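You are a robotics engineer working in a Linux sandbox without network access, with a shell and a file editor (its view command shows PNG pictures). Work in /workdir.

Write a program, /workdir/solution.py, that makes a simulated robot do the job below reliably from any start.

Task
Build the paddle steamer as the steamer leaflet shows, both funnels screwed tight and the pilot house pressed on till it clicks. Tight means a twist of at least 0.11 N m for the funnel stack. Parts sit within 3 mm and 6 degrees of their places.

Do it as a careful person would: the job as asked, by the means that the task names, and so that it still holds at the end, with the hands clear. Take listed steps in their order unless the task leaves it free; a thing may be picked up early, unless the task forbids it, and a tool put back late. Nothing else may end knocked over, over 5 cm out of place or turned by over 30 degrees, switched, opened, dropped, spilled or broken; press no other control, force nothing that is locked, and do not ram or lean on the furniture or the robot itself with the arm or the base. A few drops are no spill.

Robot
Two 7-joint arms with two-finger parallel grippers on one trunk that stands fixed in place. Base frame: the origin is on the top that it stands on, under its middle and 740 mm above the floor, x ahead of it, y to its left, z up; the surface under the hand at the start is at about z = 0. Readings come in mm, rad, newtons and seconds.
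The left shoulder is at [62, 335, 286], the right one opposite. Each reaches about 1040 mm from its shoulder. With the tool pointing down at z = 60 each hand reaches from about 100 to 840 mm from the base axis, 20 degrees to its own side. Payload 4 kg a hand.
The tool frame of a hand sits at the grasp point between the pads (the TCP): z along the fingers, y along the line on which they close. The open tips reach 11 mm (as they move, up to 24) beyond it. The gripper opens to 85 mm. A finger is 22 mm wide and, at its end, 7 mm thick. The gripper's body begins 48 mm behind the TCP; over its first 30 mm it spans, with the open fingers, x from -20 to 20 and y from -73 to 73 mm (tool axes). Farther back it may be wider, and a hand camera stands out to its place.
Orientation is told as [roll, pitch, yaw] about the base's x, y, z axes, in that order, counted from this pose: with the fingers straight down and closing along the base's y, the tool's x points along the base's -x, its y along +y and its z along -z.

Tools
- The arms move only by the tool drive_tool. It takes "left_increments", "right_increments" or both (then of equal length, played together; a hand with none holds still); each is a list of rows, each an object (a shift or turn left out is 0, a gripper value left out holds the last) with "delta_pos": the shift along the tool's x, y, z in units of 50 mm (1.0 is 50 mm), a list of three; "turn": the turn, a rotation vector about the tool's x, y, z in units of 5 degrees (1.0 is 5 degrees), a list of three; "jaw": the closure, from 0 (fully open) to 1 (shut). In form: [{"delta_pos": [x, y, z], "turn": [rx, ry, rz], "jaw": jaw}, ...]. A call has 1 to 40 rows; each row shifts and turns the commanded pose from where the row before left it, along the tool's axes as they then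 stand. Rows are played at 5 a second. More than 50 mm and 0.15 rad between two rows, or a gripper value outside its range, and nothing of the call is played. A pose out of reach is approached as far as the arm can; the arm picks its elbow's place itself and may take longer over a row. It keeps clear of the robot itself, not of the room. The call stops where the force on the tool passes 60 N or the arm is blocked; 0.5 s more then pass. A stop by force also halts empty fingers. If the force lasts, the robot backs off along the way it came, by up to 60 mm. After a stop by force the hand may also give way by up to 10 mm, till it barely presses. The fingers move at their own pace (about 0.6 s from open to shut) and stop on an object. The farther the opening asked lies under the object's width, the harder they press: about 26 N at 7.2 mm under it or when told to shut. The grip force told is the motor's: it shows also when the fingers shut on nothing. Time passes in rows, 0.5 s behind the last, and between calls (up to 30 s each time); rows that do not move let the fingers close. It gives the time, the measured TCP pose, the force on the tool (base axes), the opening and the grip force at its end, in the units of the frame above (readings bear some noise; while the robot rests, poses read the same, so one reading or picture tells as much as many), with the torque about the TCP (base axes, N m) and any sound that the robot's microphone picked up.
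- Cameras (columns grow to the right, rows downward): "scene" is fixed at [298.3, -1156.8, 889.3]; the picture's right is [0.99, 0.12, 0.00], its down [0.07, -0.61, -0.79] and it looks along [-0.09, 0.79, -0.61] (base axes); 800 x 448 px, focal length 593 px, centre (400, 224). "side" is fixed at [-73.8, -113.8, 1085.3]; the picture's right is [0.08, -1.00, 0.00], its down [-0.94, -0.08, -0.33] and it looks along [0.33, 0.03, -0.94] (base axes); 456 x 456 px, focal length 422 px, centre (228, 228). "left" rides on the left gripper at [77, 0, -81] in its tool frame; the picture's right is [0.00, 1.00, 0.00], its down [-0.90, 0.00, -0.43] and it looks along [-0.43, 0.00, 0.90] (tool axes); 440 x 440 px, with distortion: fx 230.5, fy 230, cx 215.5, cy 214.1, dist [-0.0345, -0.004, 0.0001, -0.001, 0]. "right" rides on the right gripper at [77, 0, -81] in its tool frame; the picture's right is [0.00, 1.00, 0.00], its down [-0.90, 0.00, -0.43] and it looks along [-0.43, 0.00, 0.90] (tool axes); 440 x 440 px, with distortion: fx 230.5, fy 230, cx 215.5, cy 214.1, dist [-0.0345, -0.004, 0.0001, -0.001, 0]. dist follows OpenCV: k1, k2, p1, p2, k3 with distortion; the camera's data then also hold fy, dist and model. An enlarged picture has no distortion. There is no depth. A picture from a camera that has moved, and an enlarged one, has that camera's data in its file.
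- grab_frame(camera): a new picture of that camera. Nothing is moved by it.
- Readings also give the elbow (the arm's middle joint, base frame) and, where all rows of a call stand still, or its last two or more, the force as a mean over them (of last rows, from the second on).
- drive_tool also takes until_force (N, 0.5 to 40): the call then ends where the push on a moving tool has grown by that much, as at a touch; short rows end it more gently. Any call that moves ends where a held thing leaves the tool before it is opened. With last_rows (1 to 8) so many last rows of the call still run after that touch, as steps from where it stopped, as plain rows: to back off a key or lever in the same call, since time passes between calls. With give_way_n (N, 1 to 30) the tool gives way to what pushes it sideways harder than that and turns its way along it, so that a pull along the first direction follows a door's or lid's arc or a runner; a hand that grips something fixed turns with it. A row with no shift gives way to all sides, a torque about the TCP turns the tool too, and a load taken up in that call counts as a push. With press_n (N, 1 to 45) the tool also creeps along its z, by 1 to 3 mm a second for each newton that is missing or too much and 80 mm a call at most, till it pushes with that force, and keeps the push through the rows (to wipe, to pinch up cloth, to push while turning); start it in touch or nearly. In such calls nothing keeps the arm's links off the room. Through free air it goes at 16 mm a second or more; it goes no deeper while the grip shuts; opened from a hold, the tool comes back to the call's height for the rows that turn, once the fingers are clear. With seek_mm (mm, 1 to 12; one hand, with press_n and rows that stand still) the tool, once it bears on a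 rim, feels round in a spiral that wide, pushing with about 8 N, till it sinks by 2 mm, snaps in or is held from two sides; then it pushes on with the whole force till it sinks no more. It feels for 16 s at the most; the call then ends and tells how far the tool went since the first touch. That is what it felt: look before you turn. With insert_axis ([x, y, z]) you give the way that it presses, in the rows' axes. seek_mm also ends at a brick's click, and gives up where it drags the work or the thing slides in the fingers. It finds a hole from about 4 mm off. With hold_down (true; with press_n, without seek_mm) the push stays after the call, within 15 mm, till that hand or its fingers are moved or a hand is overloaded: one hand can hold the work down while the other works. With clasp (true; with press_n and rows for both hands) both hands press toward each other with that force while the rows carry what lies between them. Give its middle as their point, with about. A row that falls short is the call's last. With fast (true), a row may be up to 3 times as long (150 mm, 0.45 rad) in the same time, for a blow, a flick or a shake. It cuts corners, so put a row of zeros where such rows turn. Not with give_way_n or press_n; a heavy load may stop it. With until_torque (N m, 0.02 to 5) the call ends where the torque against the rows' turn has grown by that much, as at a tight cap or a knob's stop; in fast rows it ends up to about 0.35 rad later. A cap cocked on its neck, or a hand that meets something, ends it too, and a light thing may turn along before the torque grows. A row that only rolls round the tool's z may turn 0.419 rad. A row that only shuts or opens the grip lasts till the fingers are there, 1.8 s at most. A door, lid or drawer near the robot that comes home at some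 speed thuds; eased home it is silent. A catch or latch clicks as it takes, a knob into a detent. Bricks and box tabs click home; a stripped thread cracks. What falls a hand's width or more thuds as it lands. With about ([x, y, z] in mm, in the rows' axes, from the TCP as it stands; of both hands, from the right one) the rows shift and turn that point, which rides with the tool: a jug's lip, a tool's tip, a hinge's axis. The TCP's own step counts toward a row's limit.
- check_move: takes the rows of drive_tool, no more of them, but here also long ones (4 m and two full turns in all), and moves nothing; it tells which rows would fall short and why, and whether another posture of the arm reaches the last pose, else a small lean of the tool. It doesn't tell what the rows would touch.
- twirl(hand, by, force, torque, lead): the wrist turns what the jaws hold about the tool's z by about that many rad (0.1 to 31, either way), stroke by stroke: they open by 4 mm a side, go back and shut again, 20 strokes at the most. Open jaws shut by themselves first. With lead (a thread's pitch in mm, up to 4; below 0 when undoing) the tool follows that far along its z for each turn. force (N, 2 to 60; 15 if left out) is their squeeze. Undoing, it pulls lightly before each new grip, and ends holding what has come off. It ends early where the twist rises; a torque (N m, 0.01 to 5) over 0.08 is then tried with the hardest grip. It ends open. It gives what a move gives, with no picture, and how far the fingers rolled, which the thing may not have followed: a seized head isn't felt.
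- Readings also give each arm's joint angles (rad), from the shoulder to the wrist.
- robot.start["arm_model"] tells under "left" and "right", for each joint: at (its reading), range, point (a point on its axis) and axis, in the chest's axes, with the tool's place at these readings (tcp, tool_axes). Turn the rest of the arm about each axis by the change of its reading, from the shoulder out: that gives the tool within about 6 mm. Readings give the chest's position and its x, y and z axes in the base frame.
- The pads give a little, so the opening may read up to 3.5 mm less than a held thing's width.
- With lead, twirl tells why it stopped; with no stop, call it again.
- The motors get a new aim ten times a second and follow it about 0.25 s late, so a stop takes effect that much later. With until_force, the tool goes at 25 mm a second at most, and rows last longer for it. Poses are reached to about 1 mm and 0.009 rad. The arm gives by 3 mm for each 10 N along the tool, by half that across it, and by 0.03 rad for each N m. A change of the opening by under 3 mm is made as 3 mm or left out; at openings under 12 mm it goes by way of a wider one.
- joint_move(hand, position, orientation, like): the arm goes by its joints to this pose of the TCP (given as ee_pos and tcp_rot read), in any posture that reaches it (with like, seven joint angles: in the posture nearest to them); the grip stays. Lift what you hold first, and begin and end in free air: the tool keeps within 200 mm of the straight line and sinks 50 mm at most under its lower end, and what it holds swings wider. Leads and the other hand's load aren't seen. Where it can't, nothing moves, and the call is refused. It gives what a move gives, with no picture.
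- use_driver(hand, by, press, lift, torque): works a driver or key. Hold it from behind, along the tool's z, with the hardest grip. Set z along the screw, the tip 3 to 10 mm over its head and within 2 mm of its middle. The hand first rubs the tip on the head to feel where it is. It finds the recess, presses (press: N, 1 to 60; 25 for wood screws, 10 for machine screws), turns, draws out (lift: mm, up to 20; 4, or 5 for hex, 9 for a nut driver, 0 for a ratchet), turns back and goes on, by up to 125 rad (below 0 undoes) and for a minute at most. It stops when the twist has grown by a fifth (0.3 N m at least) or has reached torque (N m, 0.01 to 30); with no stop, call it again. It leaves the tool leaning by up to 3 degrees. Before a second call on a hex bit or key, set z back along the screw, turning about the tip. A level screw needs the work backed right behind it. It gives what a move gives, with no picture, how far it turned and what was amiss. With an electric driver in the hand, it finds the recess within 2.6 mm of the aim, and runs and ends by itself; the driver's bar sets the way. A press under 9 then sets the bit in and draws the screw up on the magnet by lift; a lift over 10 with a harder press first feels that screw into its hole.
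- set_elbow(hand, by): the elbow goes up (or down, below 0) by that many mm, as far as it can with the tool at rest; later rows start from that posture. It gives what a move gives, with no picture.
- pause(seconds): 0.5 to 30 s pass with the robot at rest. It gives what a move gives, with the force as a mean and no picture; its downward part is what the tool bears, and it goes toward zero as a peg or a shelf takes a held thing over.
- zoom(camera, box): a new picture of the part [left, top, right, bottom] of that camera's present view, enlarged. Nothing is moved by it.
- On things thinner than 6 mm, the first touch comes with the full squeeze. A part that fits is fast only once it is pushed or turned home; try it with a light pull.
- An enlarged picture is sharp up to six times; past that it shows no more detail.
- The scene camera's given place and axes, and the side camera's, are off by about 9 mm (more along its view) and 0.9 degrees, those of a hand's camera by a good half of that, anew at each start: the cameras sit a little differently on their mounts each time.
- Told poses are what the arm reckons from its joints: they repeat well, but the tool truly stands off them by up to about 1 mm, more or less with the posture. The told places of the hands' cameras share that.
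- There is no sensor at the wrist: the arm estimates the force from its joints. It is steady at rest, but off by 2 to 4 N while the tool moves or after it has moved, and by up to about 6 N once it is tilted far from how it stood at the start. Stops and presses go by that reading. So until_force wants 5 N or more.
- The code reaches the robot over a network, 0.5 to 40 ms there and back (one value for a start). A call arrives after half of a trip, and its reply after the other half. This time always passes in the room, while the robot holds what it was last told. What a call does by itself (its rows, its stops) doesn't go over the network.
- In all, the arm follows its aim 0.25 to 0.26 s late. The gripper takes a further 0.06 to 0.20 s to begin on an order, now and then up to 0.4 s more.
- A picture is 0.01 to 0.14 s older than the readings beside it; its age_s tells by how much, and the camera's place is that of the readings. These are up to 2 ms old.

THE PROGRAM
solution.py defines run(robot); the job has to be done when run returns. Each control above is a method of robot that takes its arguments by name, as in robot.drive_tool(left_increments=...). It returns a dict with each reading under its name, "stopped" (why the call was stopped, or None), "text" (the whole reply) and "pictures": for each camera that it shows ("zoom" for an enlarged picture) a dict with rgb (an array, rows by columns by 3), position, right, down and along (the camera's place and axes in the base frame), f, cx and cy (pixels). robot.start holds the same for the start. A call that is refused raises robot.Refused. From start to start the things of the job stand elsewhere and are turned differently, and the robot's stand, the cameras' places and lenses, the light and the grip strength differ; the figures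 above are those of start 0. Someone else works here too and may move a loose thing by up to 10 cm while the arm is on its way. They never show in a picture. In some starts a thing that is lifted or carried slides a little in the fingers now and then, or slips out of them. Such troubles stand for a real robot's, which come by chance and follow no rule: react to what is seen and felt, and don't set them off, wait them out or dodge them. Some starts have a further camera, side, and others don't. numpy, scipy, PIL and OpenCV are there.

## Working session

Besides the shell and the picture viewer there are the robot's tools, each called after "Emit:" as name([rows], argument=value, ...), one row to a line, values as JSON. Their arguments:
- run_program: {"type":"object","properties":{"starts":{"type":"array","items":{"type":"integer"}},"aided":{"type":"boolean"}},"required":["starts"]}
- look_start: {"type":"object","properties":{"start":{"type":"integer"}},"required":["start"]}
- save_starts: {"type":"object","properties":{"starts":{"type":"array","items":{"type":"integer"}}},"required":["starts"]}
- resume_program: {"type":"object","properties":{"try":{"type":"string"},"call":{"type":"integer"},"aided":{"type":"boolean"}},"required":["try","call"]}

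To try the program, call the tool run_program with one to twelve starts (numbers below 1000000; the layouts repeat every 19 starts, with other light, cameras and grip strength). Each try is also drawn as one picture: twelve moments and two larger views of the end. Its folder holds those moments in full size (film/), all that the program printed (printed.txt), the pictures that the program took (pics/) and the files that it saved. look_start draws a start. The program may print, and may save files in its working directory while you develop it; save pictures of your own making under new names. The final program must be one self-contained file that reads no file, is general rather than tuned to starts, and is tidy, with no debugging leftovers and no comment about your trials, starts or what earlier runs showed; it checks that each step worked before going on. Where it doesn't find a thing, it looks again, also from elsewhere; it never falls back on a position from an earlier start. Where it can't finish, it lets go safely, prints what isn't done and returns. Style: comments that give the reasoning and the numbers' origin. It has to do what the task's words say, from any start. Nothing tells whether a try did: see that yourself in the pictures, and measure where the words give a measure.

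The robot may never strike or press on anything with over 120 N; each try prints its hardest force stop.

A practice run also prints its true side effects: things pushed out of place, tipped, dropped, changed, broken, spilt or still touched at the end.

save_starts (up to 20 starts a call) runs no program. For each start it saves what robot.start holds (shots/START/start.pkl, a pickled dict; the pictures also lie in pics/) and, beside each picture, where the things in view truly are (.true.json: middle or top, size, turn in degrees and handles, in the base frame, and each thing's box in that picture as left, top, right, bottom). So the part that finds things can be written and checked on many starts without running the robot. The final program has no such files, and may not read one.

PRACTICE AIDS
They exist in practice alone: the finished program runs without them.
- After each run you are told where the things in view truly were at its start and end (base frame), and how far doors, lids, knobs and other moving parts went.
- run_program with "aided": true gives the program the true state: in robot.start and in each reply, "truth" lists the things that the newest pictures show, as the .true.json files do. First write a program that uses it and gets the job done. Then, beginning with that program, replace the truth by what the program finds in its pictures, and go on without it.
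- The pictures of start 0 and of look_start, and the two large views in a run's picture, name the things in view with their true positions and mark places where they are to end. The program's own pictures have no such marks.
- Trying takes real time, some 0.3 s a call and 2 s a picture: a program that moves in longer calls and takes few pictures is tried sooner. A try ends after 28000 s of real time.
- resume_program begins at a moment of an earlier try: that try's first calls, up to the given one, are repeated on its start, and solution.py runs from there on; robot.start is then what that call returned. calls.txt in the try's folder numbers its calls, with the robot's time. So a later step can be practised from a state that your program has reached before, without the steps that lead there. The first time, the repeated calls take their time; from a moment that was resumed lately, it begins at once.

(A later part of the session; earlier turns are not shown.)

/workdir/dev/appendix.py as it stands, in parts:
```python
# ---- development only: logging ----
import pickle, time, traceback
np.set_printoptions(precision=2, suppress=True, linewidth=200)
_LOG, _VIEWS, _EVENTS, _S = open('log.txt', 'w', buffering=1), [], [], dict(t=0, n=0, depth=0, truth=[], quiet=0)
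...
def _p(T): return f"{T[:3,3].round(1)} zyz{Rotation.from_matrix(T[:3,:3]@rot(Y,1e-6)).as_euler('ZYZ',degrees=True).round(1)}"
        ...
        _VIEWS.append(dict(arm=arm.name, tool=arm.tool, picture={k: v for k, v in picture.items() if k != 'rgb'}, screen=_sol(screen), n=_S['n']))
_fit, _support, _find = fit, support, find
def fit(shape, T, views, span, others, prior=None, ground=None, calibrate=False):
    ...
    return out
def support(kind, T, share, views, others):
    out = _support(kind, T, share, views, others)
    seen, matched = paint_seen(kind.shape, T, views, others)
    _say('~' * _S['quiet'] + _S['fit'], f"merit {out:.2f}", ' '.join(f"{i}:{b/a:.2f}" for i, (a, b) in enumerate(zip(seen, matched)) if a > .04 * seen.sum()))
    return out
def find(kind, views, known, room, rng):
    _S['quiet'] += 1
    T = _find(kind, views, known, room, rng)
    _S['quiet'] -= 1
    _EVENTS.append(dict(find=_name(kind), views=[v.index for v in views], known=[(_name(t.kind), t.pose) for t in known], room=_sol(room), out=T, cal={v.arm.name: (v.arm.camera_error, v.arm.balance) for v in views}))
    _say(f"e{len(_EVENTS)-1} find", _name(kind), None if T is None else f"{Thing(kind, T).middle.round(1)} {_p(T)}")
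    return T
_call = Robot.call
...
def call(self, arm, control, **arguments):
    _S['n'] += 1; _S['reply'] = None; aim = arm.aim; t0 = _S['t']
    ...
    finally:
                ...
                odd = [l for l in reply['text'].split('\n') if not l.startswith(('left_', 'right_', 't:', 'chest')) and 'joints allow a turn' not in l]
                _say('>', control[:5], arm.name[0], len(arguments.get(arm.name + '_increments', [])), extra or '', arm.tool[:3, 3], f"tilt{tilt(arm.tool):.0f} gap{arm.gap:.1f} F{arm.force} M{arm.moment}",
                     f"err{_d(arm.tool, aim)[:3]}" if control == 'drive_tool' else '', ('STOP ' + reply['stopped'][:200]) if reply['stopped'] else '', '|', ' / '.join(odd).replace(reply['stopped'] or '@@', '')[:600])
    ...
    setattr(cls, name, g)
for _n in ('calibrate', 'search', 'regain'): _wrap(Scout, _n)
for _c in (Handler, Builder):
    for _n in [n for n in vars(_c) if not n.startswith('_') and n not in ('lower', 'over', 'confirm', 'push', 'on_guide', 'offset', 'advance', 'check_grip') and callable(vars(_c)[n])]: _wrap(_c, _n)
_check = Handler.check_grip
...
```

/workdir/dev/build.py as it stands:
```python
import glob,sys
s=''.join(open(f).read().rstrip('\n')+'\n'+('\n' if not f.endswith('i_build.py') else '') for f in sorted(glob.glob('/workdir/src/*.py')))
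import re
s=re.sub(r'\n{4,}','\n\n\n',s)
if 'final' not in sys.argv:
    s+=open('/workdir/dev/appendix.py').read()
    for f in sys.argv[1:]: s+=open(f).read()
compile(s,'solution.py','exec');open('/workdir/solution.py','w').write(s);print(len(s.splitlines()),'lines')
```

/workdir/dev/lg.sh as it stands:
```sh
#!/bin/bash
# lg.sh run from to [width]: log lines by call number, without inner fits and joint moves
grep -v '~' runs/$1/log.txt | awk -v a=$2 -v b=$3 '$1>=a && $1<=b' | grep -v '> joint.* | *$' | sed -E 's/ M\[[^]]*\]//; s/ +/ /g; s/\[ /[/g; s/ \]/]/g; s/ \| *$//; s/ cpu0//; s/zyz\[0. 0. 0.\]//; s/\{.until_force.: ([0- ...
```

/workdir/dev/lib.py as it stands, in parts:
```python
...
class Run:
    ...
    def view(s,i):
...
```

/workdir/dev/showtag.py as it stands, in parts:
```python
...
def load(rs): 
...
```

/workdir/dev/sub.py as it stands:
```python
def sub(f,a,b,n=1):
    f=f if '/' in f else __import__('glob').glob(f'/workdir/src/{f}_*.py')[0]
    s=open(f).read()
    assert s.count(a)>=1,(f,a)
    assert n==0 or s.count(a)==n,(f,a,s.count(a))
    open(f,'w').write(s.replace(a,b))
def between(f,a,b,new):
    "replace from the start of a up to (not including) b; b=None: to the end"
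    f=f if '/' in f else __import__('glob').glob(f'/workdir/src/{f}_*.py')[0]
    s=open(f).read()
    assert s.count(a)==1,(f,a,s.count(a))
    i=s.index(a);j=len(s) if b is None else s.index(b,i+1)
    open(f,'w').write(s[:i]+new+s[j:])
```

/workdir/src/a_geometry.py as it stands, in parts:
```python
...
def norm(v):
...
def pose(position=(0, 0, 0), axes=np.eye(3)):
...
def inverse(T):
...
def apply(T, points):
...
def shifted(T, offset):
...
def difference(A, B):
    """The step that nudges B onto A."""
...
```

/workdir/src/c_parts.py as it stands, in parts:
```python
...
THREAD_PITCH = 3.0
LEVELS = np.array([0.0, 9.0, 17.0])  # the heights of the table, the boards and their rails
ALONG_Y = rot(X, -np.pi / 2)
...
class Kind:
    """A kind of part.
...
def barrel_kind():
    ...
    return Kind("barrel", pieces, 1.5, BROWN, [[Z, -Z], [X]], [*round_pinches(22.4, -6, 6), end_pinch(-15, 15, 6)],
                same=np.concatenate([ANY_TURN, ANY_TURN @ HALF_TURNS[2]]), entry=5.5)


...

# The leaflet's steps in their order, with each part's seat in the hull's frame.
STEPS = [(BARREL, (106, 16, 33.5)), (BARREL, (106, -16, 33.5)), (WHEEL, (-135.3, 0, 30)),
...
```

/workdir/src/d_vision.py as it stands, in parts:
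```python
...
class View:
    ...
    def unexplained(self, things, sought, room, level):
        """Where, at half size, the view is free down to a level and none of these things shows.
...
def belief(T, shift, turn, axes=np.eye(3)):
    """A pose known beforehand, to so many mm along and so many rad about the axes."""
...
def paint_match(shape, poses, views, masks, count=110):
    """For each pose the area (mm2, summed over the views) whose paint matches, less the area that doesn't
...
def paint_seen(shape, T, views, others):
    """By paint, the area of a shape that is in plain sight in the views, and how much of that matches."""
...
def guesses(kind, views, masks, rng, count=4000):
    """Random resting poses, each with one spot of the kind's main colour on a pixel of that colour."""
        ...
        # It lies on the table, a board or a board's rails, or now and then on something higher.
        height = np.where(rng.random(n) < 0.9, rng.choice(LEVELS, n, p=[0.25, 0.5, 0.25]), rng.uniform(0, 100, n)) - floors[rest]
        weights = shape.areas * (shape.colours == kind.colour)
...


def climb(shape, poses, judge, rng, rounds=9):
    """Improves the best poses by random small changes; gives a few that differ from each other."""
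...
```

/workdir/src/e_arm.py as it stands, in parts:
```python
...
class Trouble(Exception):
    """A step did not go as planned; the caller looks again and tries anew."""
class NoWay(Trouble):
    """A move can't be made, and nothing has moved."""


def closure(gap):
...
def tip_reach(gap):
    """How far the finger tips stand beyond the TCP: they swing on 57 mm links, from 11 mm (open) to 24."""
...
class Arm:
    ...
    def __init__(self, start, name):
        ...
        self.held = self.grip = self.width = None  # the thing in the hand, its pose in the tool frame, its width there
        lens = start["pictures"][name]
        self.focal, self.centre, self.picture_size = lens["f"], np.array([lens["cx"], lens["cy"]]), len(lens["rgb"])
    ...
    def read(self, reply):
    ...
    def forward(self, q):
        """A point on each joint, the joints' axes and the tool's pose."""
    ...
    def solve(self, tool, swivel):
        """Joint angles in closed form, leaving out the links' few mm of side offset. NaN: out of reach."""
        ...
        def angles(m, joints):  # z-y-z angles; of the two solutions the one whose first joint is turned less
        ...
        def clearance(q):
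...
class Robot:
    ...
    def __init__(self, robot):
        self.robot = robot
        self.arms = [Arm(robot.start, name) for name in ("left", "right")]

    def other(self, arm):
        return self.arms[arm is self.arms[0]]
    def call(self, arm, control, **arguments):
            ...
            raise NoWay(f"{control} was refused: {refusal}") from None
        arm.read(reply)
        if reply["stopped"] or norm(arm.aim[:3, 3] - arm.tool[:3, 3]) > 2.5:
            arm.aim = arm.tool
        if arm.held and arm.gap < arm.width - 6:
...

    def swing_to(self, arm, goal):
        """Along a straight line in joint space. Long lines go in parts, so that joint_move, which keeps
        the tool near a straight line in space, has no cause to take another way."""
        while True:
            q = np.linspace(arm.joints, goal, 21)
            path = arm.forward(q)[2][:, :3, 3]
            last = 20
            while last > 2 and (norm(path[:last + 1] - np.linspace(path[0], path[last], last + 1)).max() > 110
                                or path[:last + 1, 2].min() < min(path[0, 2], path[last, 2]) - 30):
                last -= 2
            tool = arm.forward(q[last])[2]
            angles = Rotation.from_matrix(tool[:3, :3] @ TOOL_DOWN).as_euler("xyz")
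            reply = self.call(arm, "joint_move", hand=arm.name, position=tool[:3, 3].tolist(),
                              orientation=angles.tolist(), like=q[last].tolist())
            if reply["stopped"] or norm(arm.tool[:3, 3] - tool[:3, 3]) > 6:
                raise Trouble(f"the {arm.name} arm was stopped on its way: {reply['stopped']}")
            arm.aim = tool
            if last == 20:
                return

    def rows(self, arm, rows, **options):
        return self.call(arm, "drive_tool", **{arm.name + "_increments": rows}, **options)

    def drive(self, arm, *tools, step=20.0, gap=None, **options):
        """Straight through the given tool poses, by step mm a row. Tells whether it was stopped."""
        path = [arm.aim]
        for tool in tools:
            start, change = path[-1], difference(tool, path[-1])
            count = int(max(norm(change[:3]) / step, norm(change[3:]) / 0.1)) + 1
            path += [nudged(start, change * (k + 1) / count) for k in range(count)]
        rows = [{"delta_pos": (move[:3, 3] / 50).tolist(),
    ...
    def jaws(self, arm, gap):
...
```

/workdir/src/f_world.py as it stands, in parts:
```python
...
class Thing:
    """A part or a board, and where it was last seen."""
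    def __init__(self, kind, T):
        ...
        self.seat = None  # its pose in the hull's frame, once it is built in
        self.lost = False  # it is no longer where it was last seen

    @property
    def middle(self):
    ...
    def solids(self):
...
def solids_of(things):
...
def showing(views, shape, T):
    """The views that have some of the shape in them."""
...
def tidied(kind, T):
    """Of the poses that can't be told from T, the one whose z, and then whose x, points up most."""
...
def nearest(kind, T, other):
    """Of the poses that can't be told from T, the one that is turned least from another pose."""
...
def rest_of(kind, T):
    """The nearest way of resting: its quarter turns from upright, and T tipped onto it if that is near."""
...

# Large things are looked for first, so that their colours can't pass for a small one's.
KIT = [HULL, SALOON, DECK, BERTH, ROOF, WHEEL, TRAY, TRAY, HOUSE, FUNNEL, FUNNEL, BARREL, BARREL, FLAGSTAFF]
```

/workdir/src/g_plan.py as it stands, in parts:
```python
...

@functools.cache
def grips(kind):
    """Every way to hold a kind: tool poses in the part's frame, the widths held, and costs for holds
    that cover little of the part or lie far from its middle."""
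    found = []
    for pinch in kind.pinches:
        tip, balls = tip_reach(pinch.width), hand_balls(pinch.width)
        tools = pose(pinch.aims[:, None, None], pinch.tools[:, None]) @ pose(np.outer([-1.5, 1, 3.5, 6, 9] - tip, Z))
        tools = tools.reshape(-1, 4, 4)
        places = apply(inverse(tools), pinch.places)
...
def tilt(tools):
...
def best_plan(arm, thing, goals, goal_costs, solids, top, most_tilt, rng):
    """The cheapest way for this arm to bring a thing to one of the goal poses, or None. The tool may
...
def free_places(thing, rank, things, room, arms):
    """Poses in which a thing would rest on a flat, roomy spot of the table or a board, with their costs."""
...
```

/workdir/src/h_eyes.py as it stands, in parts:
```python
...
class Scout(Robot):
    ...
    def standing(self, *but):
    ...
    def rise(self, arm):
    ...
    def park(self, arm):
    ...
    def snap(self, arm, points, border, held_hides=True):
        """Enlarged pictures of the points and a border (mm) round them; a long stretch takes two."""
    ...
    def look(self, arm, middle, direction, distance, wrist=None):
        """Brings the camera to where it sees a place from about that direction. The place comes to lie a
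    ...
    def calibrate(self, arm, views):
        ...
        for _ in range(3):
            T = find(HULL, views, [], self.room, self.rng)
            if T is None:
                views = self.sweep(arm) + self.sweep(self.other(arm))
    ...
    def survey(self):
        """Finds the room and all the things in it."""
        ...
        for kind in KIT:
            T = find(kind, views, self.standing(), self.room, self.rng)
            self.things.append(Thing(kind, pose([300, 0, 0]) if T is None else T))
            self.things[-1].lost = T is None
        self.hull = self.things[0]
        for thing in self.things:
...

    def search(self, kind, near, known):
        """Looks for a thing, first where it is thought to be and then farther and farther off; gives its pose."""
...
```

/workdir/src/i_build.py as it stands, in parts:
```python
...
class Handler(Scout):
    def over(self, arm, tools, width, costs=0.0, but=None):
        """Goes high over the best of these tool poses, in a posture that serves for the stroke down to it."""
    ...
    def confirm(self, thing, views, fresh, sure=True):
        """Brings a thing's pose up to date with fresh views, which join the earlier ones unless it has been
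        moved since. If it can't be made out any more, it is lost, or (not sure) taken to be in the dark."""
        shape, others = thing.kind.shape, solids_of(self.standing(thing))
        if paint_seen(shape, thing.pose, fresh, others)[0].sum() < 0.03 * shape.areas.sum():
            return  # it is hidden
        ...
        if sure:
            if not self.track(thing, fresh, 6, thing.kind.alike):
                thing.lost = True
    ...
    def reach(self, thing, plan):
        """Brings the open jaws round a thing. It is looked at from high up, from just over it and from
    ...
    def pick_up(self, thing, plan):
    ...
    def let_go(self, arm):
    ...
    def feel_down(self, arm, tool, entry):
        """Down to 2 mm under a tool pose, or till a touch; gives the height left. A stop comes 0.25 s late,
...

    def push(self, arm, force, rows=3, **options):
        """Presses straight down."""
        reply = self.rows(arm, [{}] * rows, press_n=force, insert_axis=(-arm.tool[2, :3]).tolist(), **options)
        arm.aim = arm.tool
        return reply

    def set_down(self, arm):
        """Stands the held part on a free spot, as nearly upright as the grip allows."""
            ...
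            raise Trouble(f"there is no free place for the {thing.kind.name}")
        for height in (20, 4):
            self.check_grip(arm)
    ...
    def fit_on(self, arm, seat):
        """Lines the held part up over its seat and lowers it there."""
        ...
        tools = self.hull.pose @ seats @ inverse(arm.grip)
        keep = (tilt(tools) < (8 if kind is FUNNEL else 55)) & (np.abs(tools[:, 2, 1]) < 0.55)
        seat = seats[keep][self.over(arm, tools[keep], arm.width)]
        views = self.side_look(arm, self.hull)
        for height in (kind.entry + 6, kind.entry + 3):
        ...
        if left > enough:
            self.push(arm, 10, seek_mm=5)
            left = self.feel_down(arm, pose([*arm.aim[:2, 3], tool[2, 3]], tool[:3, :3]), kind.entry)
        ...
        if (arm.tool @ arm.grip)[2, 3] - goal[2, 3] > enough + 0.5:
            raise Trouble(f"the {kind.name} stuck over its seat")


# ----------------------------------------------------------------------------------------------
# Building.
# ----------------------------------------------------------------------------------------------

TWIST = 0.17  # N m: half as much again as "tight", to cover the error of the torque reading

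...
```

View /workdir/v/a.png

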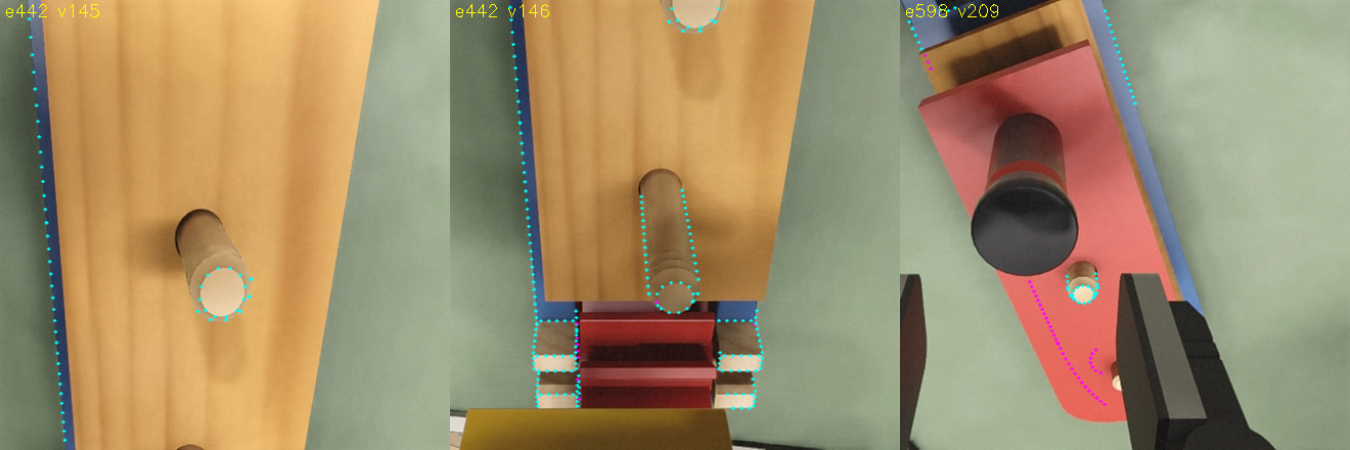

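```bash
cd /workdir; bash dev/lg.sh 014_start2 212 222 150 | grep -v ' fit ' | cut -c1-150; grep -E '^ 219' runs/014_start2/log.txt | cut -c1-120; cat > /tmp/exp.py <<'E'

def run(robot):
    st=pickle.loads(START)
    arm=Arm(st,'left');arm.read(robot.start)
    def jm(q):
        tool=arm.forward(q)[2];angles=Rotation.from_matrix(tool[:3,:3]@TOOL_DOWN).as_euler('xyz')
        try:
            r=robot.joint_move(hand='left',position=tool[:3,3].tolist(),orientation=angles.tolist(),like=q.tolist());arm.read(r);print('ok',q.round(2),arm.joints.round(2),arm.tool[:3,3]);return True
        except robot.Refused as e: print('no',q.round(2),tool[:3,3].round(),e);return False
    r=robot.pause(seconds=0.5);arm.read(r);print(arm.joints,arm.tool[:3,3])
    goal=np.array([-0.6,-0.2,0,1.75,0,1.3,2.81])
    for k in range(6):
        q0=arm.joints
        for f in (1,.7,.5,.35,.2,.1,.03):
            if jm(q0+(goal-q0)*f): break
        if f==1: break
E
python3 - <<'E'
import glob,pickle
st=pickle.load(open('/workdir/shots/2/start.pkl','rb'))
for p in st['pictures'].values(): p['rgb']=[0]*440
st={k:v for k,v in st.items() if k not in('text','truth')}
import numpy as np
def plain(x):
    if isinstance(x,dict): return {k:plain(v) for k,v in x.items()}
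    if isinstance(x,(np.ndarray,np.generic)): return x.tolist()
    return x
s=''.join(open(f).read()+'\n' for f in sorted(glob.glob('/workdir/src/[a-e]*.py')))
open('/workdir/solution.py','w').write(s+'import pickle\nSTART='+repr(pickle.dumps(plain(st)))+open('/tmp/exp.py').read())
E
```

```text
 212 358.1 > drive l 1 [201.5 426.9 39.3] tilt30 gap52.0 F[-3. 0.5 1.7] err[0.02 -0.13 -0.18]
 214 358.1 e532+2 grip SALOON change [0.06 -0.12 0.31 0.06 0.47 0.04] share 0.98 best 0.98
 215 359.6 > drive l 4 [201.2 427.4 53.6] tilt30 gap52.0 F[-2.9 0.5 -1.7] err[-0.28 0.37 -0.88]
 216 361.3 > drive l 6 [201.3 426.9 168.2] tilt30 gap52.0 F[-3.6 1. -0.4] err[-0.18 -0.13 -0.13]
 216 361.3 # fit_on left [-7. 0. 24.] 
 217 361.3 REFUSED joint_move it found no way there; nothing moved {'position': array([324.33, 509.78, 408.27]), 'orientation': array([-0.1 , -0.27, 0
 217 361.3 !! fit_on NoWay the left arm can't get there s1
 217 361.3 # set_down left
 218 361.3 REFUSED joint_move it found no way there; nothing moved {'position': array([217.93, 608.03, 408.27]), 'orientation': array([-0.25, -0.15, 2
 220 363.2 REFUSED joint_move it found no way there; nothing moved {'position': array([202.31, 627.37, 317.78]), 'orientation': array([0. , 0.51, -0.5
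 221 363.2 REFUSED joint_move it found no way there; nothing moved {'position': array([382.42, 302.84, 596.94]), 'orientation': array([0.56, 0.24, -1.
 222 363.2 REFUSED joint_move it found no way there; nothing moved {'position': array([288.56, 553.53, 408.27]), 'orientation': array([-0.26, -0.13, 1
 219  363.2   > joint l 0  [237.7 400.1 246.4] tilt30 gap52.0 F[-2.3  0.1 -1.6] M[-0.06 -0.14 -0.04]   | 
```

Emit:
resume_program(try="014_start2", call=216)

```text
start 2: the program ran to its end; ended at 368 s after 4 calls; force stops 0; side effects: boat saloon is still touched; picture: runs/017_start2/film.png
truly, at the start (base frame, mm): steamer hull middle [266.0, 126.0, 54.0], turned 30.0 degrees; saloon block middle [180.0, 443.0, 24.0], turned -36.0 degrees; promenade deck middle [315.0, 426.0, 21.0], turned -90.0 degrees; berth block middle [191.0, -100.0, 22.0], turned 131.0 degrees; steamer roof middle [223.0, -223.0, 23.0], turned -5.0 degrees; paddle wheel middle [424.0, 550.0, 33.0], turned 46.0 degrees; toy barrel middle [385.0, 437.0, 24.0], turned -95.0 degrees; toy barrel middle [294.0, 541.0, 24.0], turned 129.0 degrees; toy flagstaff middle [279.0, -67.0, 44.0], turned 41.0 degrees; funnel stack middle [422.0, -151.0, 21.0], turned 161.0 degrees; funnel stack middle [330.0, -305.0, 21.0], turned 134.0 degrees; pilot house middle [362.0, -189.0, 24.0], turned -71.0 degrees; steamer leaflet middle [584.0, 386.0, 133.0], turned -90.0 degrees; tower leaflet middle [604.0, -75.0, 133.0], turned -90.0 degrees; deck board middle [320.0, 429.0, 9.0], turned -90.0 degrees; fittings board middle [299.0, -184.0, 9.0], turned -90.0 degrees
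truly, at the end (base frame, mm): steamer hull middle [267.0, 127.0, 54.0], turned 30.0 degrees; saloon block middle [322.0, 503.0, 379.0], turned 59.0 degrees; promenade deck middle [315.0, 426.0, 21.0], turned -90.0 degrees; berth block middle [191.0, -100.0, 22.0], turned 131.0 degrees; steamer roof middle [223.0, -223.0, 23.0], turned -5.0 degrees; paddle wheel middle [149.0, 60.0, 30.0], turned 29.0 degrees; toy barrel middle [350.0, 193.0, 33.0], turned -94.0 degrees; toy barrel middle [367.0, 165.0, 33.0], turned 11.0 degrees; toy flagstaff middle [279.0, -67.0, 44.0], turned 41.0 degrees; funnel stack middle [422.0, -151.0, 21.0], turned 161.0 degrees; funnel stack middle [330.0, -305.0, 21.0], turned 134.0 degrees; pilot house middle [362.0, -189.0, 24.0], turned -71.0 degrees; deck board middle [320.0, 429.0, 9.0], turned -90.0 degrees; steamer leaflet middle [584.0, 386.0, 133.0], turned -90.0 degrees
[-1.004  0.71  -1.454  2.304  0.703  1.463  2.805] [201.1 427.1 167.7]
no [-0.6  -0.2   0.    1.75  0.    1.3   2.81] [324. 510. 408.] it found no way there; nothing moved
ok [-0.72  0.07 -0.44  1.92  0.21  1.35  2.81] [-0.74  0.08 -0.46  1.92  0.22  1.35  2.81] [287.7 460.4 281. ]
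ok [-0.6  -0.2   0.    1.75  0.    1.3   2.81] [-0.56 -0.2   0.03  1.74  0.01  1.3   2.8 ] [324.5 510.2 408.9]
```

```bash
cd /workdir; cat > /tmp/ed.py <<'E'
import sys;sys.path.insert(0,'dev')
from sub import *
# ---- arm
between('e','    def swing_to(','    def rows(','''    def swing_to(self, arm, goal):
        """Along a straight line in joint space. Long lines go in parts, so that joint_move, which keeps
        the tool near a straight line in space, has no cause to take another way. A line that it
        refuses is tried in shorter parts."""
        last = 20
        for _ in range(24):
            q = np.linspace(arm.joints, goal, 21)
            path = arm.forward(q)[2][:, :3, 3]
            while last > 2 and (norm(path[:last + 1] - np.linspace(path[0], path[last], last + 1)).max() > 110
                                or path[:last + 1, 2].min() < min(path[0, 2], path[last, 2]) - 30):
                last -= 2
            tool = arm.forward(q[last])[2]
            angles = Rotation.from_matrix(tool[:3, :3] @ TOOL_DOWN).as_euler("xyz")
            try:
                reply = self.call(arm, "joint_move", hand=arm.name, position=tool[:3, 3].tolist(),
                                  orientation=angles.tolist(), like=q[last].tolist())
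            except NoWay:
                if last < 2:
                    raise
                last = 2 * last // 3
                continue
            if reply["stopped"] or norm(arm.tool[:3, 3] - tool[:3, 3]) > 6:
                raise Trouble(f"the {arm.name} arm was stopped on its way: {reply['stopped']}")
            arm.aim = tool
            if last == 20:
                return
            last = 20
        raise NoWay(f"the {arm.name} arm got stuck on its way")

''')
sub('e','''"""A move can't be made, and nothing has moved."""''','''"""The arm can't get where it is wanted."""''')
sub('e','''for name in ("left", "right")]
''','''for name in ("left", "right")]
        self.clicked = False  # a catch has been heard to take
''')
sub('e','''        arm.read(reply)
        if reply["stopped"]''','''        arm.read(reply)
        self.clicked |= any(sound in str(reply.get("heard")) for sound in ("click", "snap"))
        if reply["stopped"]''')
# ---- parts
sub('c','LEVELS = np.array([0.0, 9.0, 17.0])  # the heights of the table, the boards and their rails','LEVELS = np.array([0.0, 9.0, 17.0, 24.0])  # the heights of the table, the boards, their rails and the hull')
sub('c','''ANY_TURN @ HALF_TURNS[2]]), entry=5.5)''','''ANY_TURN @ HALF_TURNS[2]]),
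                alike=np.concatenate([HALF_TURNS[:1], ANY_TURN[:12:3] @ rot(Y, np.pi / 2)]), entry=5.5)''')
sub('c','''# The leaflet's steps''','''
@functools.cache
def steamer_kind(parts):
    """The hull with parts that are built in, as one rigid shape."""
    pieces = HULL.shape.pieces + [piece.at(part.seat) for part in parts for piece in part.kind.shape.pieces]
    return Kind("steamer", pieces, HULL.shape.step, BLUE, HULL.rests, alike=HALF_TURNS[:2])


# The leaflet's steps''')
sub('d','p=[0.25, 0.5, 0.25]), rng','p=[0.24, 0.48, 0.24, 0.04]), rng')
# ---- world
sub('f','''        self.lost = False  # it is no longer where it was last seen
''','''        self.lost = False  # it is no longer where it was last seen
        self.fast = False  # it is screwed tight or has clicked
''')
between('f','def support(','# Large things','''# A fit's merit is its share of edges found plus half its share of paint that matches. A true pose gets
# 1.1 to 1.5 from close by and less from afar; a wrong pose on the right part gets up to 0.85.
Sighting = collections.namedtuple("Sighting", "merit pose")
UNSEEN, POSSIBLE, LIKELY, SURE = Sighting(0.0, None), 0.78, 0.92, 1.08


def better(*sightings):
    return max(sightings, key=lambda sighting: sighting.merit)


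def sighting(kind, T, share, views, others):
    """How well a fitted pose is borne out. Its main paint and any red have to show in their places."""
    seen, matched = paint_seen(kind.shape, T, views, others)
    plain = (seen > 0.04 * seen.sum()) & np.isin(np.arange(len(seen)), [kind.colour, RED])
    if seen.sum() < 0.02 * kind.shape.areas.sum() or (matched < 0.25 * seen)[plain].any():
        return UNSEEN
    merit = share + 0.5 * matched.sum() / seen.sum()
    return Sighting(merit, T) if merit > POSSIBLE else UNSEEN


def settle(kind, starts, views, others, room, span):
    """Fits a thing at rest from each of the starting poses, and gives the best sighting.
    Most things lie flat on the table, a board or its rails, so that fit is preferred to a free one."""
    shape, ground = kind.shape, room + others

    def sightings(start, span):
        near, (rank, level) = showing(views, shape, start), rest_of(kind, start)
        corners = apply(level, shape.corners)
        under = corners.mean(0) * [1, 1, 0] + np.outer(LEVELS - 1, Z)
        drop = corners[:, 2].min() - LEVELS[ground.clearance(under) < 0].max(initial=0) * bool(kind.pinches)
        flat, grounded = shifted(level, -drop * Z), abs(drop) < 10 or not kind.pinches
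        if near and grounded:
            prior = belief(flat, [20, 20, 0.7], [0.003, 0.003, 0.4])
            merit, T = sighting(kind, *fit(shape, flat, near, span, others, prior), near, others)
            # From above, a block looks much the same either way up; it is far more often upright.
            yield Sighting(merit * (1.04 if rank == 0 else 1.02), T)
        if near and kind.pinches:
            T, share = fit(shape, start, near, span, others, belief(level, 10, [0.03, 0.03, 0.3]), ground)
            # A small part can't stand at a slight lean.
            if not (grounded and rank == 0 and shape.radius < 45 and abs(T[2, 2]) > np.cos(rad(8)) and kind is not WHEEL):
                merit, T = sighting(kind, T, share, near, others)
                yield Sighting(merit * (1.02 if rank == 0 else 1), T)

    best = better(UNSEEN, *(found for start in starts for found in sightings(start, span)))
    if 0 < best.merit < 1.4 and shape.radius < 45:  # edges lie close on a small part, and may have been mixed up
        best = better(best, *(found for start in shifted(best.pose, 1.5 * QUARTERS[:, 0]) for found in sightings(start, 2)))
    return best


def find(kind, views, known, room, rng):
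    """Looks through the views for a thing of this kind that is none of the known ones."""
    shape, others, best = kind.shape, solids_of(known), UNSEEN

    def judge(poses):
        # Nothing reaches into the table or a wall, and few things lie higher than a board's rails.
        floor = (poses[:, 2, :3] @ shape.corners[::5].T).min(1) + poses[:, 2, 3]
        odd = np.maximum(-floor - 1, 0) / 10 + np.clip(floor - 17, 0, 10) / 100
        odd += 10 * (room.clearance(apply(poses, shape.middle[None])[:, 0]) < 1)
        return paint_match(shape, poses, views, masks) - odd * shape.areas.sum() / 4

    # First only against the table; then also against the foot of the leaflets, whose print can mislead;
    # last also in front of the known things that are painted otherwise.
    for level, things in ((3, known), (45, known), (3, [thing for thing in known if thing.kind.colour == kind.colour])):
        masks = [view.unexplained(things, kind, room, level) for view in views]
        poses = guesses(kind, views, masks, rng)
        if len(poses):
            starts = [tidied(kind, T @ turn) for T in climb(shape, poses, judge, rng)[:3] for turn in kind.alike]
            best = better(best, settle(kind, starts, views, others, room, 2 + shape.radius / 20))
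        if best.merit > SURE:
            break
    return best


''')
# ---- eyes
sub('h','''            T = find(HULL, views, [], self.room, self.rng)
''','''            T = find(HULL, views, [], self.room, self.rng).pose
''')
sub('h','''            T = find(kind, views, self.standing(), self.room, self.rng)
            self.things.append(Thing(kind, pose([300, 0, 0]) if T is None else T))
            self.things[-1].lost = T is None
''','''            merit, T = find(kind, views, self.standing(), self.room, self.rng)
            self.things.append(Thing(kind, T if merit else pose([300, 0, 0])))
            self.things[-1].lost = merit < LIKELY
''')
between('h','    def search(',None,'''    def two_views(self, place, distance, border):
        """Pictures of a place from two sides, by the hand on that side of the table."""
        arm, views = min(self.arms, key=lambda arm: abs(place[1] - 0.5 * arm.shoulder[1])), []
        for way in (Z + 0.4 * X, Z - 0.4 * arm.side * Y):
            with contextlib.suppress(NoWay):
                self.look(arm, place, way, distance)
                views += self.snap(arm, place[None], border)
        return views

    def guise(self, thing):
        """What a thing looks like, and the other things. The hull is seen together with what is built in,
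        save the wheel, which spins."""
        riders = tuple(part for part in self.things
                       if thing is self.hull and part.seat is not None and part.kind is not WHEEL)
        return steamer_kind(riders) if riders else thing.kind, self.standing(thing, *riders)

    def regain(self, thing):
        """Looks for a lost thing, first where it is thought to be and then farther and farther off."""
        (kind, others), near = self.guise(thing), thing.middle * [1, 1, 0]
        others = [other for other in others if not (thing is self.hull and other.seat is not None)]
        places = np.array(list(itertools.product((130, 390), range(-560, 700, 205), [0])), float)
        places = places[self.room.clearance(places + 30 * Z) > -60]
        for place in [near, *places[np.argsort(norm(places - near))]]:
            merit, T = find(kind, self.two_views(place, 340, 165), others, self.room, self.rng)
            if 0 < merit < SURE:
                views = self.two_views(Thing(kind, T).middle, 200 + kind.shape.radius, 30 + kind.shape.radius)
                merit, T = find(kind, views, others, self.room, self.rng)
            if merit > LIKELY:
                return self.put(thing, T)
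        raise Trouble(f"the {kind.name} is nowhere to be seen")

    def track(self, thing, views, span, turns=np.eye(4)[None]):
        """Fits a thing to fresh views, and tells whether it is still about there."""
        kind, others = self.guise(thing)
        merit, T = settle(kind, thing.pose @ turns, views, solids_of(others), self.room, span)
        if merit:
            self.put(thing, T)
        if merit and kind is not thing.kind:  # the parts have some play, so the hull's own edges have the last word
            prior = belief(T, 0.7, [0.002, 0.002, 0.01])
            self.put(thing, fit(HULL.shape, T, views, 1.5, solids_of(self.standing(thing)), prior)[0])
        return merit > 0

    def put(self, thing, T):
        """Notes a new pose; all that is built in goes with the hull."""
        thing.pose, thing.lost = T, False
        for part in self.things:
            if thing is self.hull and part.seat is not None:
                part.pose = T @ part.seat
''')
# ---- handling
sub('i','''        shape, others = thing.kind.shape, solids_of(self.standing(thing))
        if paint_seen''','''        kind, others = self.guise(thing)
        shape, others = kind.shape, solids_of(others)
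        if paint_seen''')
sub('i','''fresh, 6, thing.kind.alike):''','''fresh, 6, kind.alike[:1 if thing is self.hull else None]):''')
between('i','    def set_down(','        for height in (20, 4)','''    def set_down(self, arm, planned=None):
        """Stands the held part where that was planned, else on a free spot and as upright as the grip allows."""
        thing = arm.held
        choices = (free_places(thing, rank, self.standing(), self.room, self.arms) for rank in range(len(thing.kind.rests)))
        for goals, costs in itertools.chain([] if planned is None else [(planned[None], np.zeros(1))], choices):
            tools = goals @ inverse(arm.grip)
            keep = (tilt(tools) < 68) & (np.abs(tools[:, 2, 1]) < 0.55)
            with contextlib.suppress(NoWay):
                goal = goals[keep][self.over(arm, tools[keep], arm.width, costs[keep])]
                break
        else:
            raise Trouble(f"there is no free place for the {thing.kind.name}")
''')
sub('i','''        keep = (tilt(tools) < (8 if kind is FUNNEL else 55)) & (np.abs(tools[:, 2, 1]) < 0.55)
        seat = seats[keep][self.over(arm, tools[keep], arm.width)]
''','''        keep = (tilt(tools) < 55) & (np.abs(tools[:, 2, 1]) < 0.55)
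        # The wrist is wound back for a funnel, whose thread has to take before the fingers first open.
        wrist = np.nan_to_num(arm.solve(tools[keep], np.zeros(keep.sum()))[:, 6])
        seat = seats[keep][self.over(arm, tools[keep], arm.width, np.abs(wrist - 1.5) * (kind is FUNNEL))]
''')
sub('i','''            raise Trouble(f"the {kind.name} stuck over its seat")
''','''            raise Trouble(f"the {kind.name} stuck over its seat")
        # Across the pads the fingers give; otherwise a funnel has to be on the axis that the wrist turns about.
        if kind is FUNNEL and (abs(apply(arm.grip, 45 * Z[None])[0, 0]) > 2.5 or tilt(arm.grip) > 4.5):
            raise NoWay("the funnel is held off the wrist's axis")
''')
between('i','TWIST = 0.17',None,'''TIGHT = 0.11  # N m, from the task
SNUG = 0.05  # N m; the steamer's own weight holds it against about 0.12 before it turns on the table


class Builder(Handler):

    def choose(self, thing, goals, costs, most_tilt):
        """The better arm's plan. Changing arms takes time, so the parked one has to be clearly better."""
        plans = [best_plan(arm, thing, goals, costs + (np.abs(arm.joints - PARKED).max() < 0.2),
                           self.solids(arm, thing), self.top, most_tilt, self.rng) for arm in self.arms]
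        return min(filter(None, plans), key=lambda plan: plan.cost, default=None)

    def onward(self, thing, seat):
        """A plan that takes an upright part to its seat, or stands another one more nearly upright."""
        kind = thing.kind
        rank = rest_of(kind, thing.pose)[0]
        if rank == 0:
            goals = self.hull.pose @ seat @ kind.same
            plan = self.choose(thing, goals, np.zeros(len(goals)), (47, 1 if kind is FUNNEL else 47))
            return plan and plan._replace(goal=None)
        plans = (self.choose(thing, *free_places(thing, lower, self.standing(), self.room, self.arms), (62, 62))
                 for lower in range(rank))
        return next(filter(None, plans), None)

    def plan(self, thing, seat):
        """Onward if that can be done; else the part is first moved as it lies, to where it can be done."""
        thing.pose = start = tidied(thing.kind, thing.pose)
        plan = self.onward(thing, seat)
        if plan:
            return plan
        goals, costs = free_places(thing, rest_of(thing.kind, start)[0], self.standing(), self.room, self.arms)
        for _ in range(12):
            plan = self.choose(thing, goals, costs, (62, 62))
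            if not plan:
                break
            thing.pose = tidied(thing.kind, plan.goal)
            helps, thing.pose = self.onward(thing, seat), start
            if helps:
                return plan
            change = difference(goals, plan.goal)
            costs = costs + np.where(norm(change[:, 3:]) < 0.8, np.where(norm(change[:, :3]) < 60, np.inf, 1), 0)
        thing.lost = True  # perhaps it was not seen rightly
        raise Trouble(f"there is no room to take hold of the {thing.kind.name}")

    def offset(self, thing, seat):
        """How far a part is off its seat: sideways and upwards in mm, and in degrees. The wheel is free to spin."""
        change = difference(nearest(thing.kind, inverse(self.hull.pose) @ thing.pose, seat), seat)
        return norm(change[:2]), change[2], np.degrees(norm(change[3:] * [1, thing.kind is not WHEEL, 1]))

    def in_place(self, thing, seat, height=2.5):
        """Within the task's 3 mm and 6 degrees, less a little for the error of the fit."""
        aside, up, turn = self.offset(thing, seat)
        return not thing.lost and aside < 2.5 and turn < 5 and -3 < up < height

    def wrench(self, arm):
        """One short stroke with the hardest grip, till the pads slip; gives the twist that the funnel then bears.
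        The hand pushes meanwhile, so that the table holds the steamer. The torque reading drifts as the arm
        moves, so the twist is taken from its fall when the fingers open."""
        room = np.clip(arm.joints[6], arm.low[6] + 0.7, arm.high[6]) - arm.joints[6]
        start, gap = arm.aim @ pose(axes=rot(Z, -room)), arm.gap
        self.drive(arm, start)
        self.jaws(arm, 0)
        self.push(arm, 7, [{}] * 4 + [{"turn": [0, 0, 0.8]}] * 5 + [{}] * 3)
        loaded = arm.moment[2]
        self.rows(arm, [{"jaw": closure(gap)}] + [{}] * 4)
        twist = loaded - arm.moment[2]
        self.drive(arm, start)
        return twist

    def tighten(self, arm, funnel):
        """Runs the funnel between the jaws down its thread (three turns), and then wrenches it tight.
        The twist is read to about 0.03 N m, so two strokes have to show that much more than is asked."""
        arm.held, twists = None, [0, 0]
        for _ in range(6):
            reply = self.call(arm, "twirl", hand=arm.name, by=31.0, force=15, torque=SNUG, lead=THREAD_PITCH)
            arm.aim = arm.tool
            for _ in range(4 if reply["stopped"] else 0):
                twists.append(self.wrench(arm))
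                funnel.fast = sorted(twists)[-2] > TIGHT + 0.03
                if funnel.fast:
                    return
                if twists[-1] < SNUG:
                    break
        funnel.fast = sorted(twists)[-2] > TIGHT

    def press(self, house):
        """Presses on the house's roof with the shut finger tips, harder and harder till it clicks.
        In the grip it would slide at about 17 N."""
        tools = pose(apply(house.pose, 30 * Z[None])[0] + tip_reach(0) * Z, ANY_TURN @ TOOL_DOWN)
        for arm in sorted(self.arms, key=lambda arm: norm(arm.tool[:3, 3] - house.middle)):
            with contextlib.suppress(NoWay):
                tool = tools[self.over(arm, tools, 0, but=house)]
                break
        else:
            raise Trouble("neither hand gets over the pilot house")
        self.confirm(self.hull, [], self.snap(arm, self.hull.corners, 8))
        self.inspect(house, self.snap(arm, house.corners, 8))
        if house.lost or norm(house.middle[:2] - tool[:2, 3]) > 4:
            raise Trouble("the pilot house is not where it was")
        self.lower(arm, shifted(tool, 8 * Z), gap=0)
        self.feel_down(arm, tool, 0)
        for force in (15, 25, 35, 45):
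            self.push(arm, force, [{}] * 6)
            if self.clicked:
                break
        else:  # the reading may be 4 N too high, and press_n goes no higher; the arm gives by 3 mm for 10 N
            self.drive(arm, shifted(arm.aim, -16 * Z), step=1)
        house.fast = self.clicked
        self.drive(arm, shifted(arm.aim, 40 * Z), gap=40)
        return arm

    def inspect(self, thing, views):
        """Fits a part that should be on its seat. The wheel may have spun."""
        kind, others = thing.kind, solids_of(self.standing(thing))
        starts = thing.pose @ kind.alike[:None if kind is WHEEL else 1]
        merit, T = better(*(sighting(kind, *fit(kind.shape, start, views, span, others, belief(start, 1.5, 0.04)), views, others)
                            for start in starts for span in (3, 1.5)))
        thing.pose, thing.lost = T if merit else thing.pose, not merit

    def look_over(self, arm, thing):
        """Looks at a part that has just been let go, from where the hand is and from higher up."""
        views = self.snap(arm, thing.corners, 8)
        self.rise(arm)
        views += self.snap(arm, thing.corners, 8) + self.snap(arm, self.hull.corners, 8)
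        self.inspect(thing, views)
        self.confirm(self.hull, [], views)

    def advance(self, thing, seat, give_up_grip):
        """Takes one part a stage further towards being built in."""
        kind, arm = thing.kind, next((arm for arm in self.arms if arm.held is thing), None)
        guided = not arm and self.in_place(thing, seat, kind.entry)
        if arm and give_up_grip:
            return self.set_down(arm)
        if thing.fast:  # it must not be pulled at; it can only have been seen wrongly
            thing.lost = True
            return None
        if kind is HOUSE and guided:
            return self.look_over(self.press(thing), thing)
        if not arm:
            plan = self.plan(thing, seat)
            arm, self.clicked = plan.arm, False
            if kind is FUNNEL and guided and plan.goal is None:
                self.reach(thing, plan)
            else:
                self.pick_up(thing, plan)
            if plan.goal is not None:
                return self.set_down(arm, plan.goal)
        if arm.held:
            self.fit_on(arm, seat)
        if kind is FUNNEL:
            thing.pose = self.hull.pose @ seat
            self.tighten(arm, thing)
        else:
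            self.let_go(arm)
        return self.look_over(arm, thing)

    def build_in(self, kind, seat):
        """One step of the leaflet. Whatever goes wrong, it goes on from where the part then is."""
        thing = min((thing for thing in self.things if thing.kind is kind and thing.seat is None), key=lambda t: t.lost)
        misses = 0
        for _ in range(14):
            try:
                for lost in (self.hull, thing):
                    if lost.lost:
                        self.regain(lost)
                held = any(arm.held for arm in self.arms)
                if not held and self.in_place(thing, seat) and thing.fast == (kind in (FUNNEL, HOUSE)):
                    thing.seat = seat
                    return self.put(self.hull, self.hull.pose)
                misses *= held
                self.advance(thing, seat, misses > 2)
            except NoWay:
                misses = 3
            except Trouble:
                misses += 1
        raise Trouble(f"the {kind.name} could not be built in")

    def review(self):
        """The barrels, the wheel and the flagstaff only lie in their seats: any that has been jogged out
        by the later steps is put back."""
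        for kinds in ((WHEEL,), (BARREL, FLAGSTAFF)):
            parts = [thing for thing in self.things if thing.kind in kinds]
            middle = np.mean([part.middle for part in parts], 0)
            views = self.two_views(middle, 230, 60)
            self.confirm(self.hull, [], views)
            for part in parts:
                self.inspect(part, views)
                if not self.in_place(part, part.seat):
                    seat, part.seat = part.seat, None
                    self.build_in(part.kind, seat)

    def clear_away(self):
        """Puts down what a hand still holds, and takes both hands out of the way."""
        for arm in self.arms:
            for _ in range(3):
                with contextlib.suppress(Trouble):
                    if arm.held:
                        self.set_down(arm)
                    self.park(arm)


def run(robot):
    builder = Builder(robot)
    try:
        builder.survey()
        for kind, seat in STEPS:
            builder.build_in(kind, pose(seat))
        builder.review()
    except Trouble as trouble:
        done = [thing.kind for thing in builder.things if thing.seat is not None]
        left = collections.Counter(kind for kind, _ in STEPS) - collections.Counter(done)
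        print(f"Stopped: {trouble}. Not built in: {', '.join(kind.name for kind in left.elements()) or 'nothing'}.")
    builder.clear_away()
''')
sub('i','''    def push(self, arm, force, rows=3, **options):
        """Presses straight down."""
        reply = self.rows(arm, [{}] * rows, press_n=force, insert_axis=(-arm.tool[2, :3]).tolist(), **options)
        arm.aim = arm.tool
        return reply
''','''    def push(self, arm, force, rows, **options):
        """Presses straight down through the rows."""
        self.rows(arm, rows, press_n=force, insert_axis=(-arm.tool[2, :3]).tolist(), **options)
        arm.aim = arm.tool
''')
sub('i','self.push(arm, 10, seek_mm=5)','self.push(arm, 10, [{}] * 3, seek_mm=5)')
# ---- logger
A='dev/appendix.py'
sub(A,'_fit, _support, _find = fit, support, find','_fit, _support, _find = fit, sighting, find')
sub(A,'def support(kind','def sighting(kind')
sub(A,'f"merit {out:.2f}"','f"merit {out.merit:.2f}"')
sub(A,'''    T = _find(kind, views, known, room, rng)
''','''    merit, T = out = _find(kind, views, known, room, rng)
''')
sub(A,'''_p(T)}")
    return T''','''_p(T)} merit={merit:.2f}")
    return out''')
sub(A,"('calibrate', 'search', 'regain')","('calibrate', 'regain')")
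sub(A,"'on_guide', 'offset', 'advance', 'check_grip')","'in_place', 'choose', 'onward', 'inspect', 'advance', 'check_grip')")
sub(A,"gap{arm.gap:.1f} F","gap{arm.gap:.1f}/{reply.get(arm.name + '_finger_force', 0):.0f} F")
E
python3 /tmp/ed.py && python3 dev/build.py && cat dev/t4.py dev/t5.py
```

```text
2120 lines
exec(open('/workdir/dev/lib.py').read())
cal=pickle.load(open('dev/cal.pkl','rb'));rng=np.random.default_rng(0);W={};IM=[]
for r in RUNS:
    if len(sys.argv)>1 and r[-2:] not in sys.argv[1:]: continue
    arms,V,T=loadviews(r);V=[v for v in V if v.tag=='tile'];t0=time.time()
    for h,a in arms.items(): a.camera_error=cal[r,h][0]
    room=measure_room(V);row=[f"L{room.poses[3,1,3]-room.halves[3,1]:.0f} R{room.poses[5,1,3]+room.halves[5,1]:.0f}"]
    row+=[str(len(room.poses)-7)]
    known=[]
    for K in KIT:
        DEBUG=K.name==os.environ.get('K');th=find(K,V,known,room,rng)
        if th is None: row.append('MISS '+K.name);continue
        th=Thing(K,th);known.append(th);ts=[t for t in T if KINDS.get(t['name']) is K]
        if not ts: continue
        t=min(ts,key=lambda t:norm(th.middle-t['centre']));e=th.middle-t['centre'];R=th.pose[:3,:3];tilt=degrees_between(R[:,2],Z);dy=np.degrees(wrap(np.arctan2(R[1,0],R[0,0])-rad(t['yaw'])))
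        if K.round or t['tilt']>30 and K is not WHEEL: dy=0
        if K is HOUSE: dy=(dy+45)%90-45
        if K is WHEEL: dy=(dy+90)%180-90
        dt=tilt-t['tilt'] if K is not BARREL and K is not WHEEL else ((tilt-t['tilt']+22)%45-22) if K is WHEEL else abs(tilt-90)-abs(t['tilt']-90)
        if (norm(e)>3.5 and not(K is TRAY and norm(e)>200)) or abs(dy)>4 and norm(e)<200 or abs(dt)>4: row.append(f'{K.name}{e.round()} yaw{dy:.0f} tilt{tilt:.0f}/{t["tilt"]}')
    if os.environ.get('IM'): IM+=[overlay(v,[(t.kind.shape,t.pose) for t in known]) for v in V]
    W[r]=(room,[(list(KINDS.values()).index(t.kind),t.pose) for t in known])
    print(r[-2:],' '.join(row),f'{time.time()-t0:.0f}s',flush=True)
if len(sys.argv)==1: pickle.dump({k:((v[0].poses,v[0].halves,v[0].round),v[1]) for k,v in W.items()},open('dev/worlds.pkl','wb'))
elif IM: grid(IM,4)
exec(open('/workdir/dev/lib.py').read())
W=pickle.load(open('dev/worlds.pkl','rb'));rng=np.random.default_rng(0)
def truth_pose(t,K):
    R=rot(Z,rad(t['yaw']))
    if t['tilt']>20 and K is not WHEEL: R=R@rot(Y,rad(t['tilt']))
    return pose(np.array(t['centre'])-R@K.shape.middle,R)
for r in RUNS:
    if len(sys.argv)>1 and r[-2:] not in sys.argv[1:]: continue
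    n=int(r[-2:]);st=pickle.load(open(f'/workdir/shots/{n%19}/start.pkl','rb'));arms=[Arm(st,h) for h in ('left','right')]
    for a in arms: a.joints=PARKED.copy();a.tool=a.forward(a.joints)[2]
    room=TRUNK+Solids(*[x[2:] for x in W[r][0]]);KS=list(KINDS.values());things=[];found=[(KS[i],T) for i,T in W[r][1]]
    for t in pickle.load(open(r+'/truth.pkl','rb')):
        K=KINDS.get(t['name'])
        if K is None: continue
        th=Thing(K,truth_pose(t,K))
        if t['tilt']>20:
            c=[T for k,T in found if k is K and norm(Thing(k,T).middle-t['centre'])<8]
            if c: th=Thing(K,c[0]);th.pose=shifted(th.pose,t['centre']-th.middle)
        th.pose=tidied(K,th.pose);things.append(th)
    hull=[t for t in things if t.kind is HULL][0];row=[];t0=time.time()
    for K,seat in STEPS:
        th=[t for t in things if t.kind is K and t.seat is None][0]
        for k in range(3):
            top=max(apply(t.pose,t.kind.shape.corners)[:,2].max() for t in things)
            S=room+solids_of(t for t in things if t is not th)
            def plan(goals,costs,tl):
                ps=[best_plan(a,th,goals,costs,S+b.body(PARKED),top,tl,rng) for a,b in (arms,arms[::-1])]
                return min([p for p in ps if p],key=lambda p:p.cost,default=None)
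            goals=hull.pose@pose(seat)@K.same
            p=None if rest_of(K,th.pose)[0] else plan(goals,np.zeros(len(goals)),(47,1 if K is FUNNEL else 47));direct=p is not None
            for rank in range(rest_of(K,th.pose)[0]+1):
                if not p: p=plan(*free_places(th,rank,things,room,arms),(62,62))
            if not p and len(sys.argv)>1:
                G,w,c=grips(K);P=th.pose@G;k=(tilt(P)<62)&(np.abs(P[:,2,1])<.45);print('FAIL',K.name,th.pose,'own floor',S.clearance(apply(th.pose,K.shape.corners)).min(),k.sum());P,w=P[k],w[k]
                o=opening(P,w[0],S)[1]<np.inf;print('hand ok',o.sum(),np.unique(tilt(P[o]).round()),np.unique((P[o][:,:3,2]@th.pose[:3,2]).round(1)))
                for a in arms: print(np.unique((P[o][stroke_costs(a,P[o],w[o],S,top)[1]<np.inf][:,:3,2]@th.pose[:3,2]).round(1)))
            if not p: row.append(K.name[:4]+':FAIL');break
            g=opening((th.pose@p.tool)[None],p.width,S)[0][0];m=(g-p.width)/2;a,b=tilt(th.pose@p.tool),tilt(p.goal@p.tool)
            if os.environ.get('V'): print(K.name,p.arm.name,round(p.cost,1),(p.tool@[0,0,tip_reach(p.width),1])[:3],p.width,m,int(a),int(b),p.goal[:3,3])
            if p.cost>(8 if direct else 14) or m<5 or direct and max(a,b)>10: row.append(f"{K.name[:4]}:{p.arm.name[0]}{'' if direct else '*'}{p.cost:.1f} m{m:.0f} {a:.0f}/{b:.0f}")
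            th.pose=tidied(K,p.goal)
            if direct: break
        th.seat=pose(seat);th.pose=tidied(K,hull.pose@th.seat)
    print(n%19,' | '.join(row),f'{time.time()-t0:.0f}s',flush=True)
```

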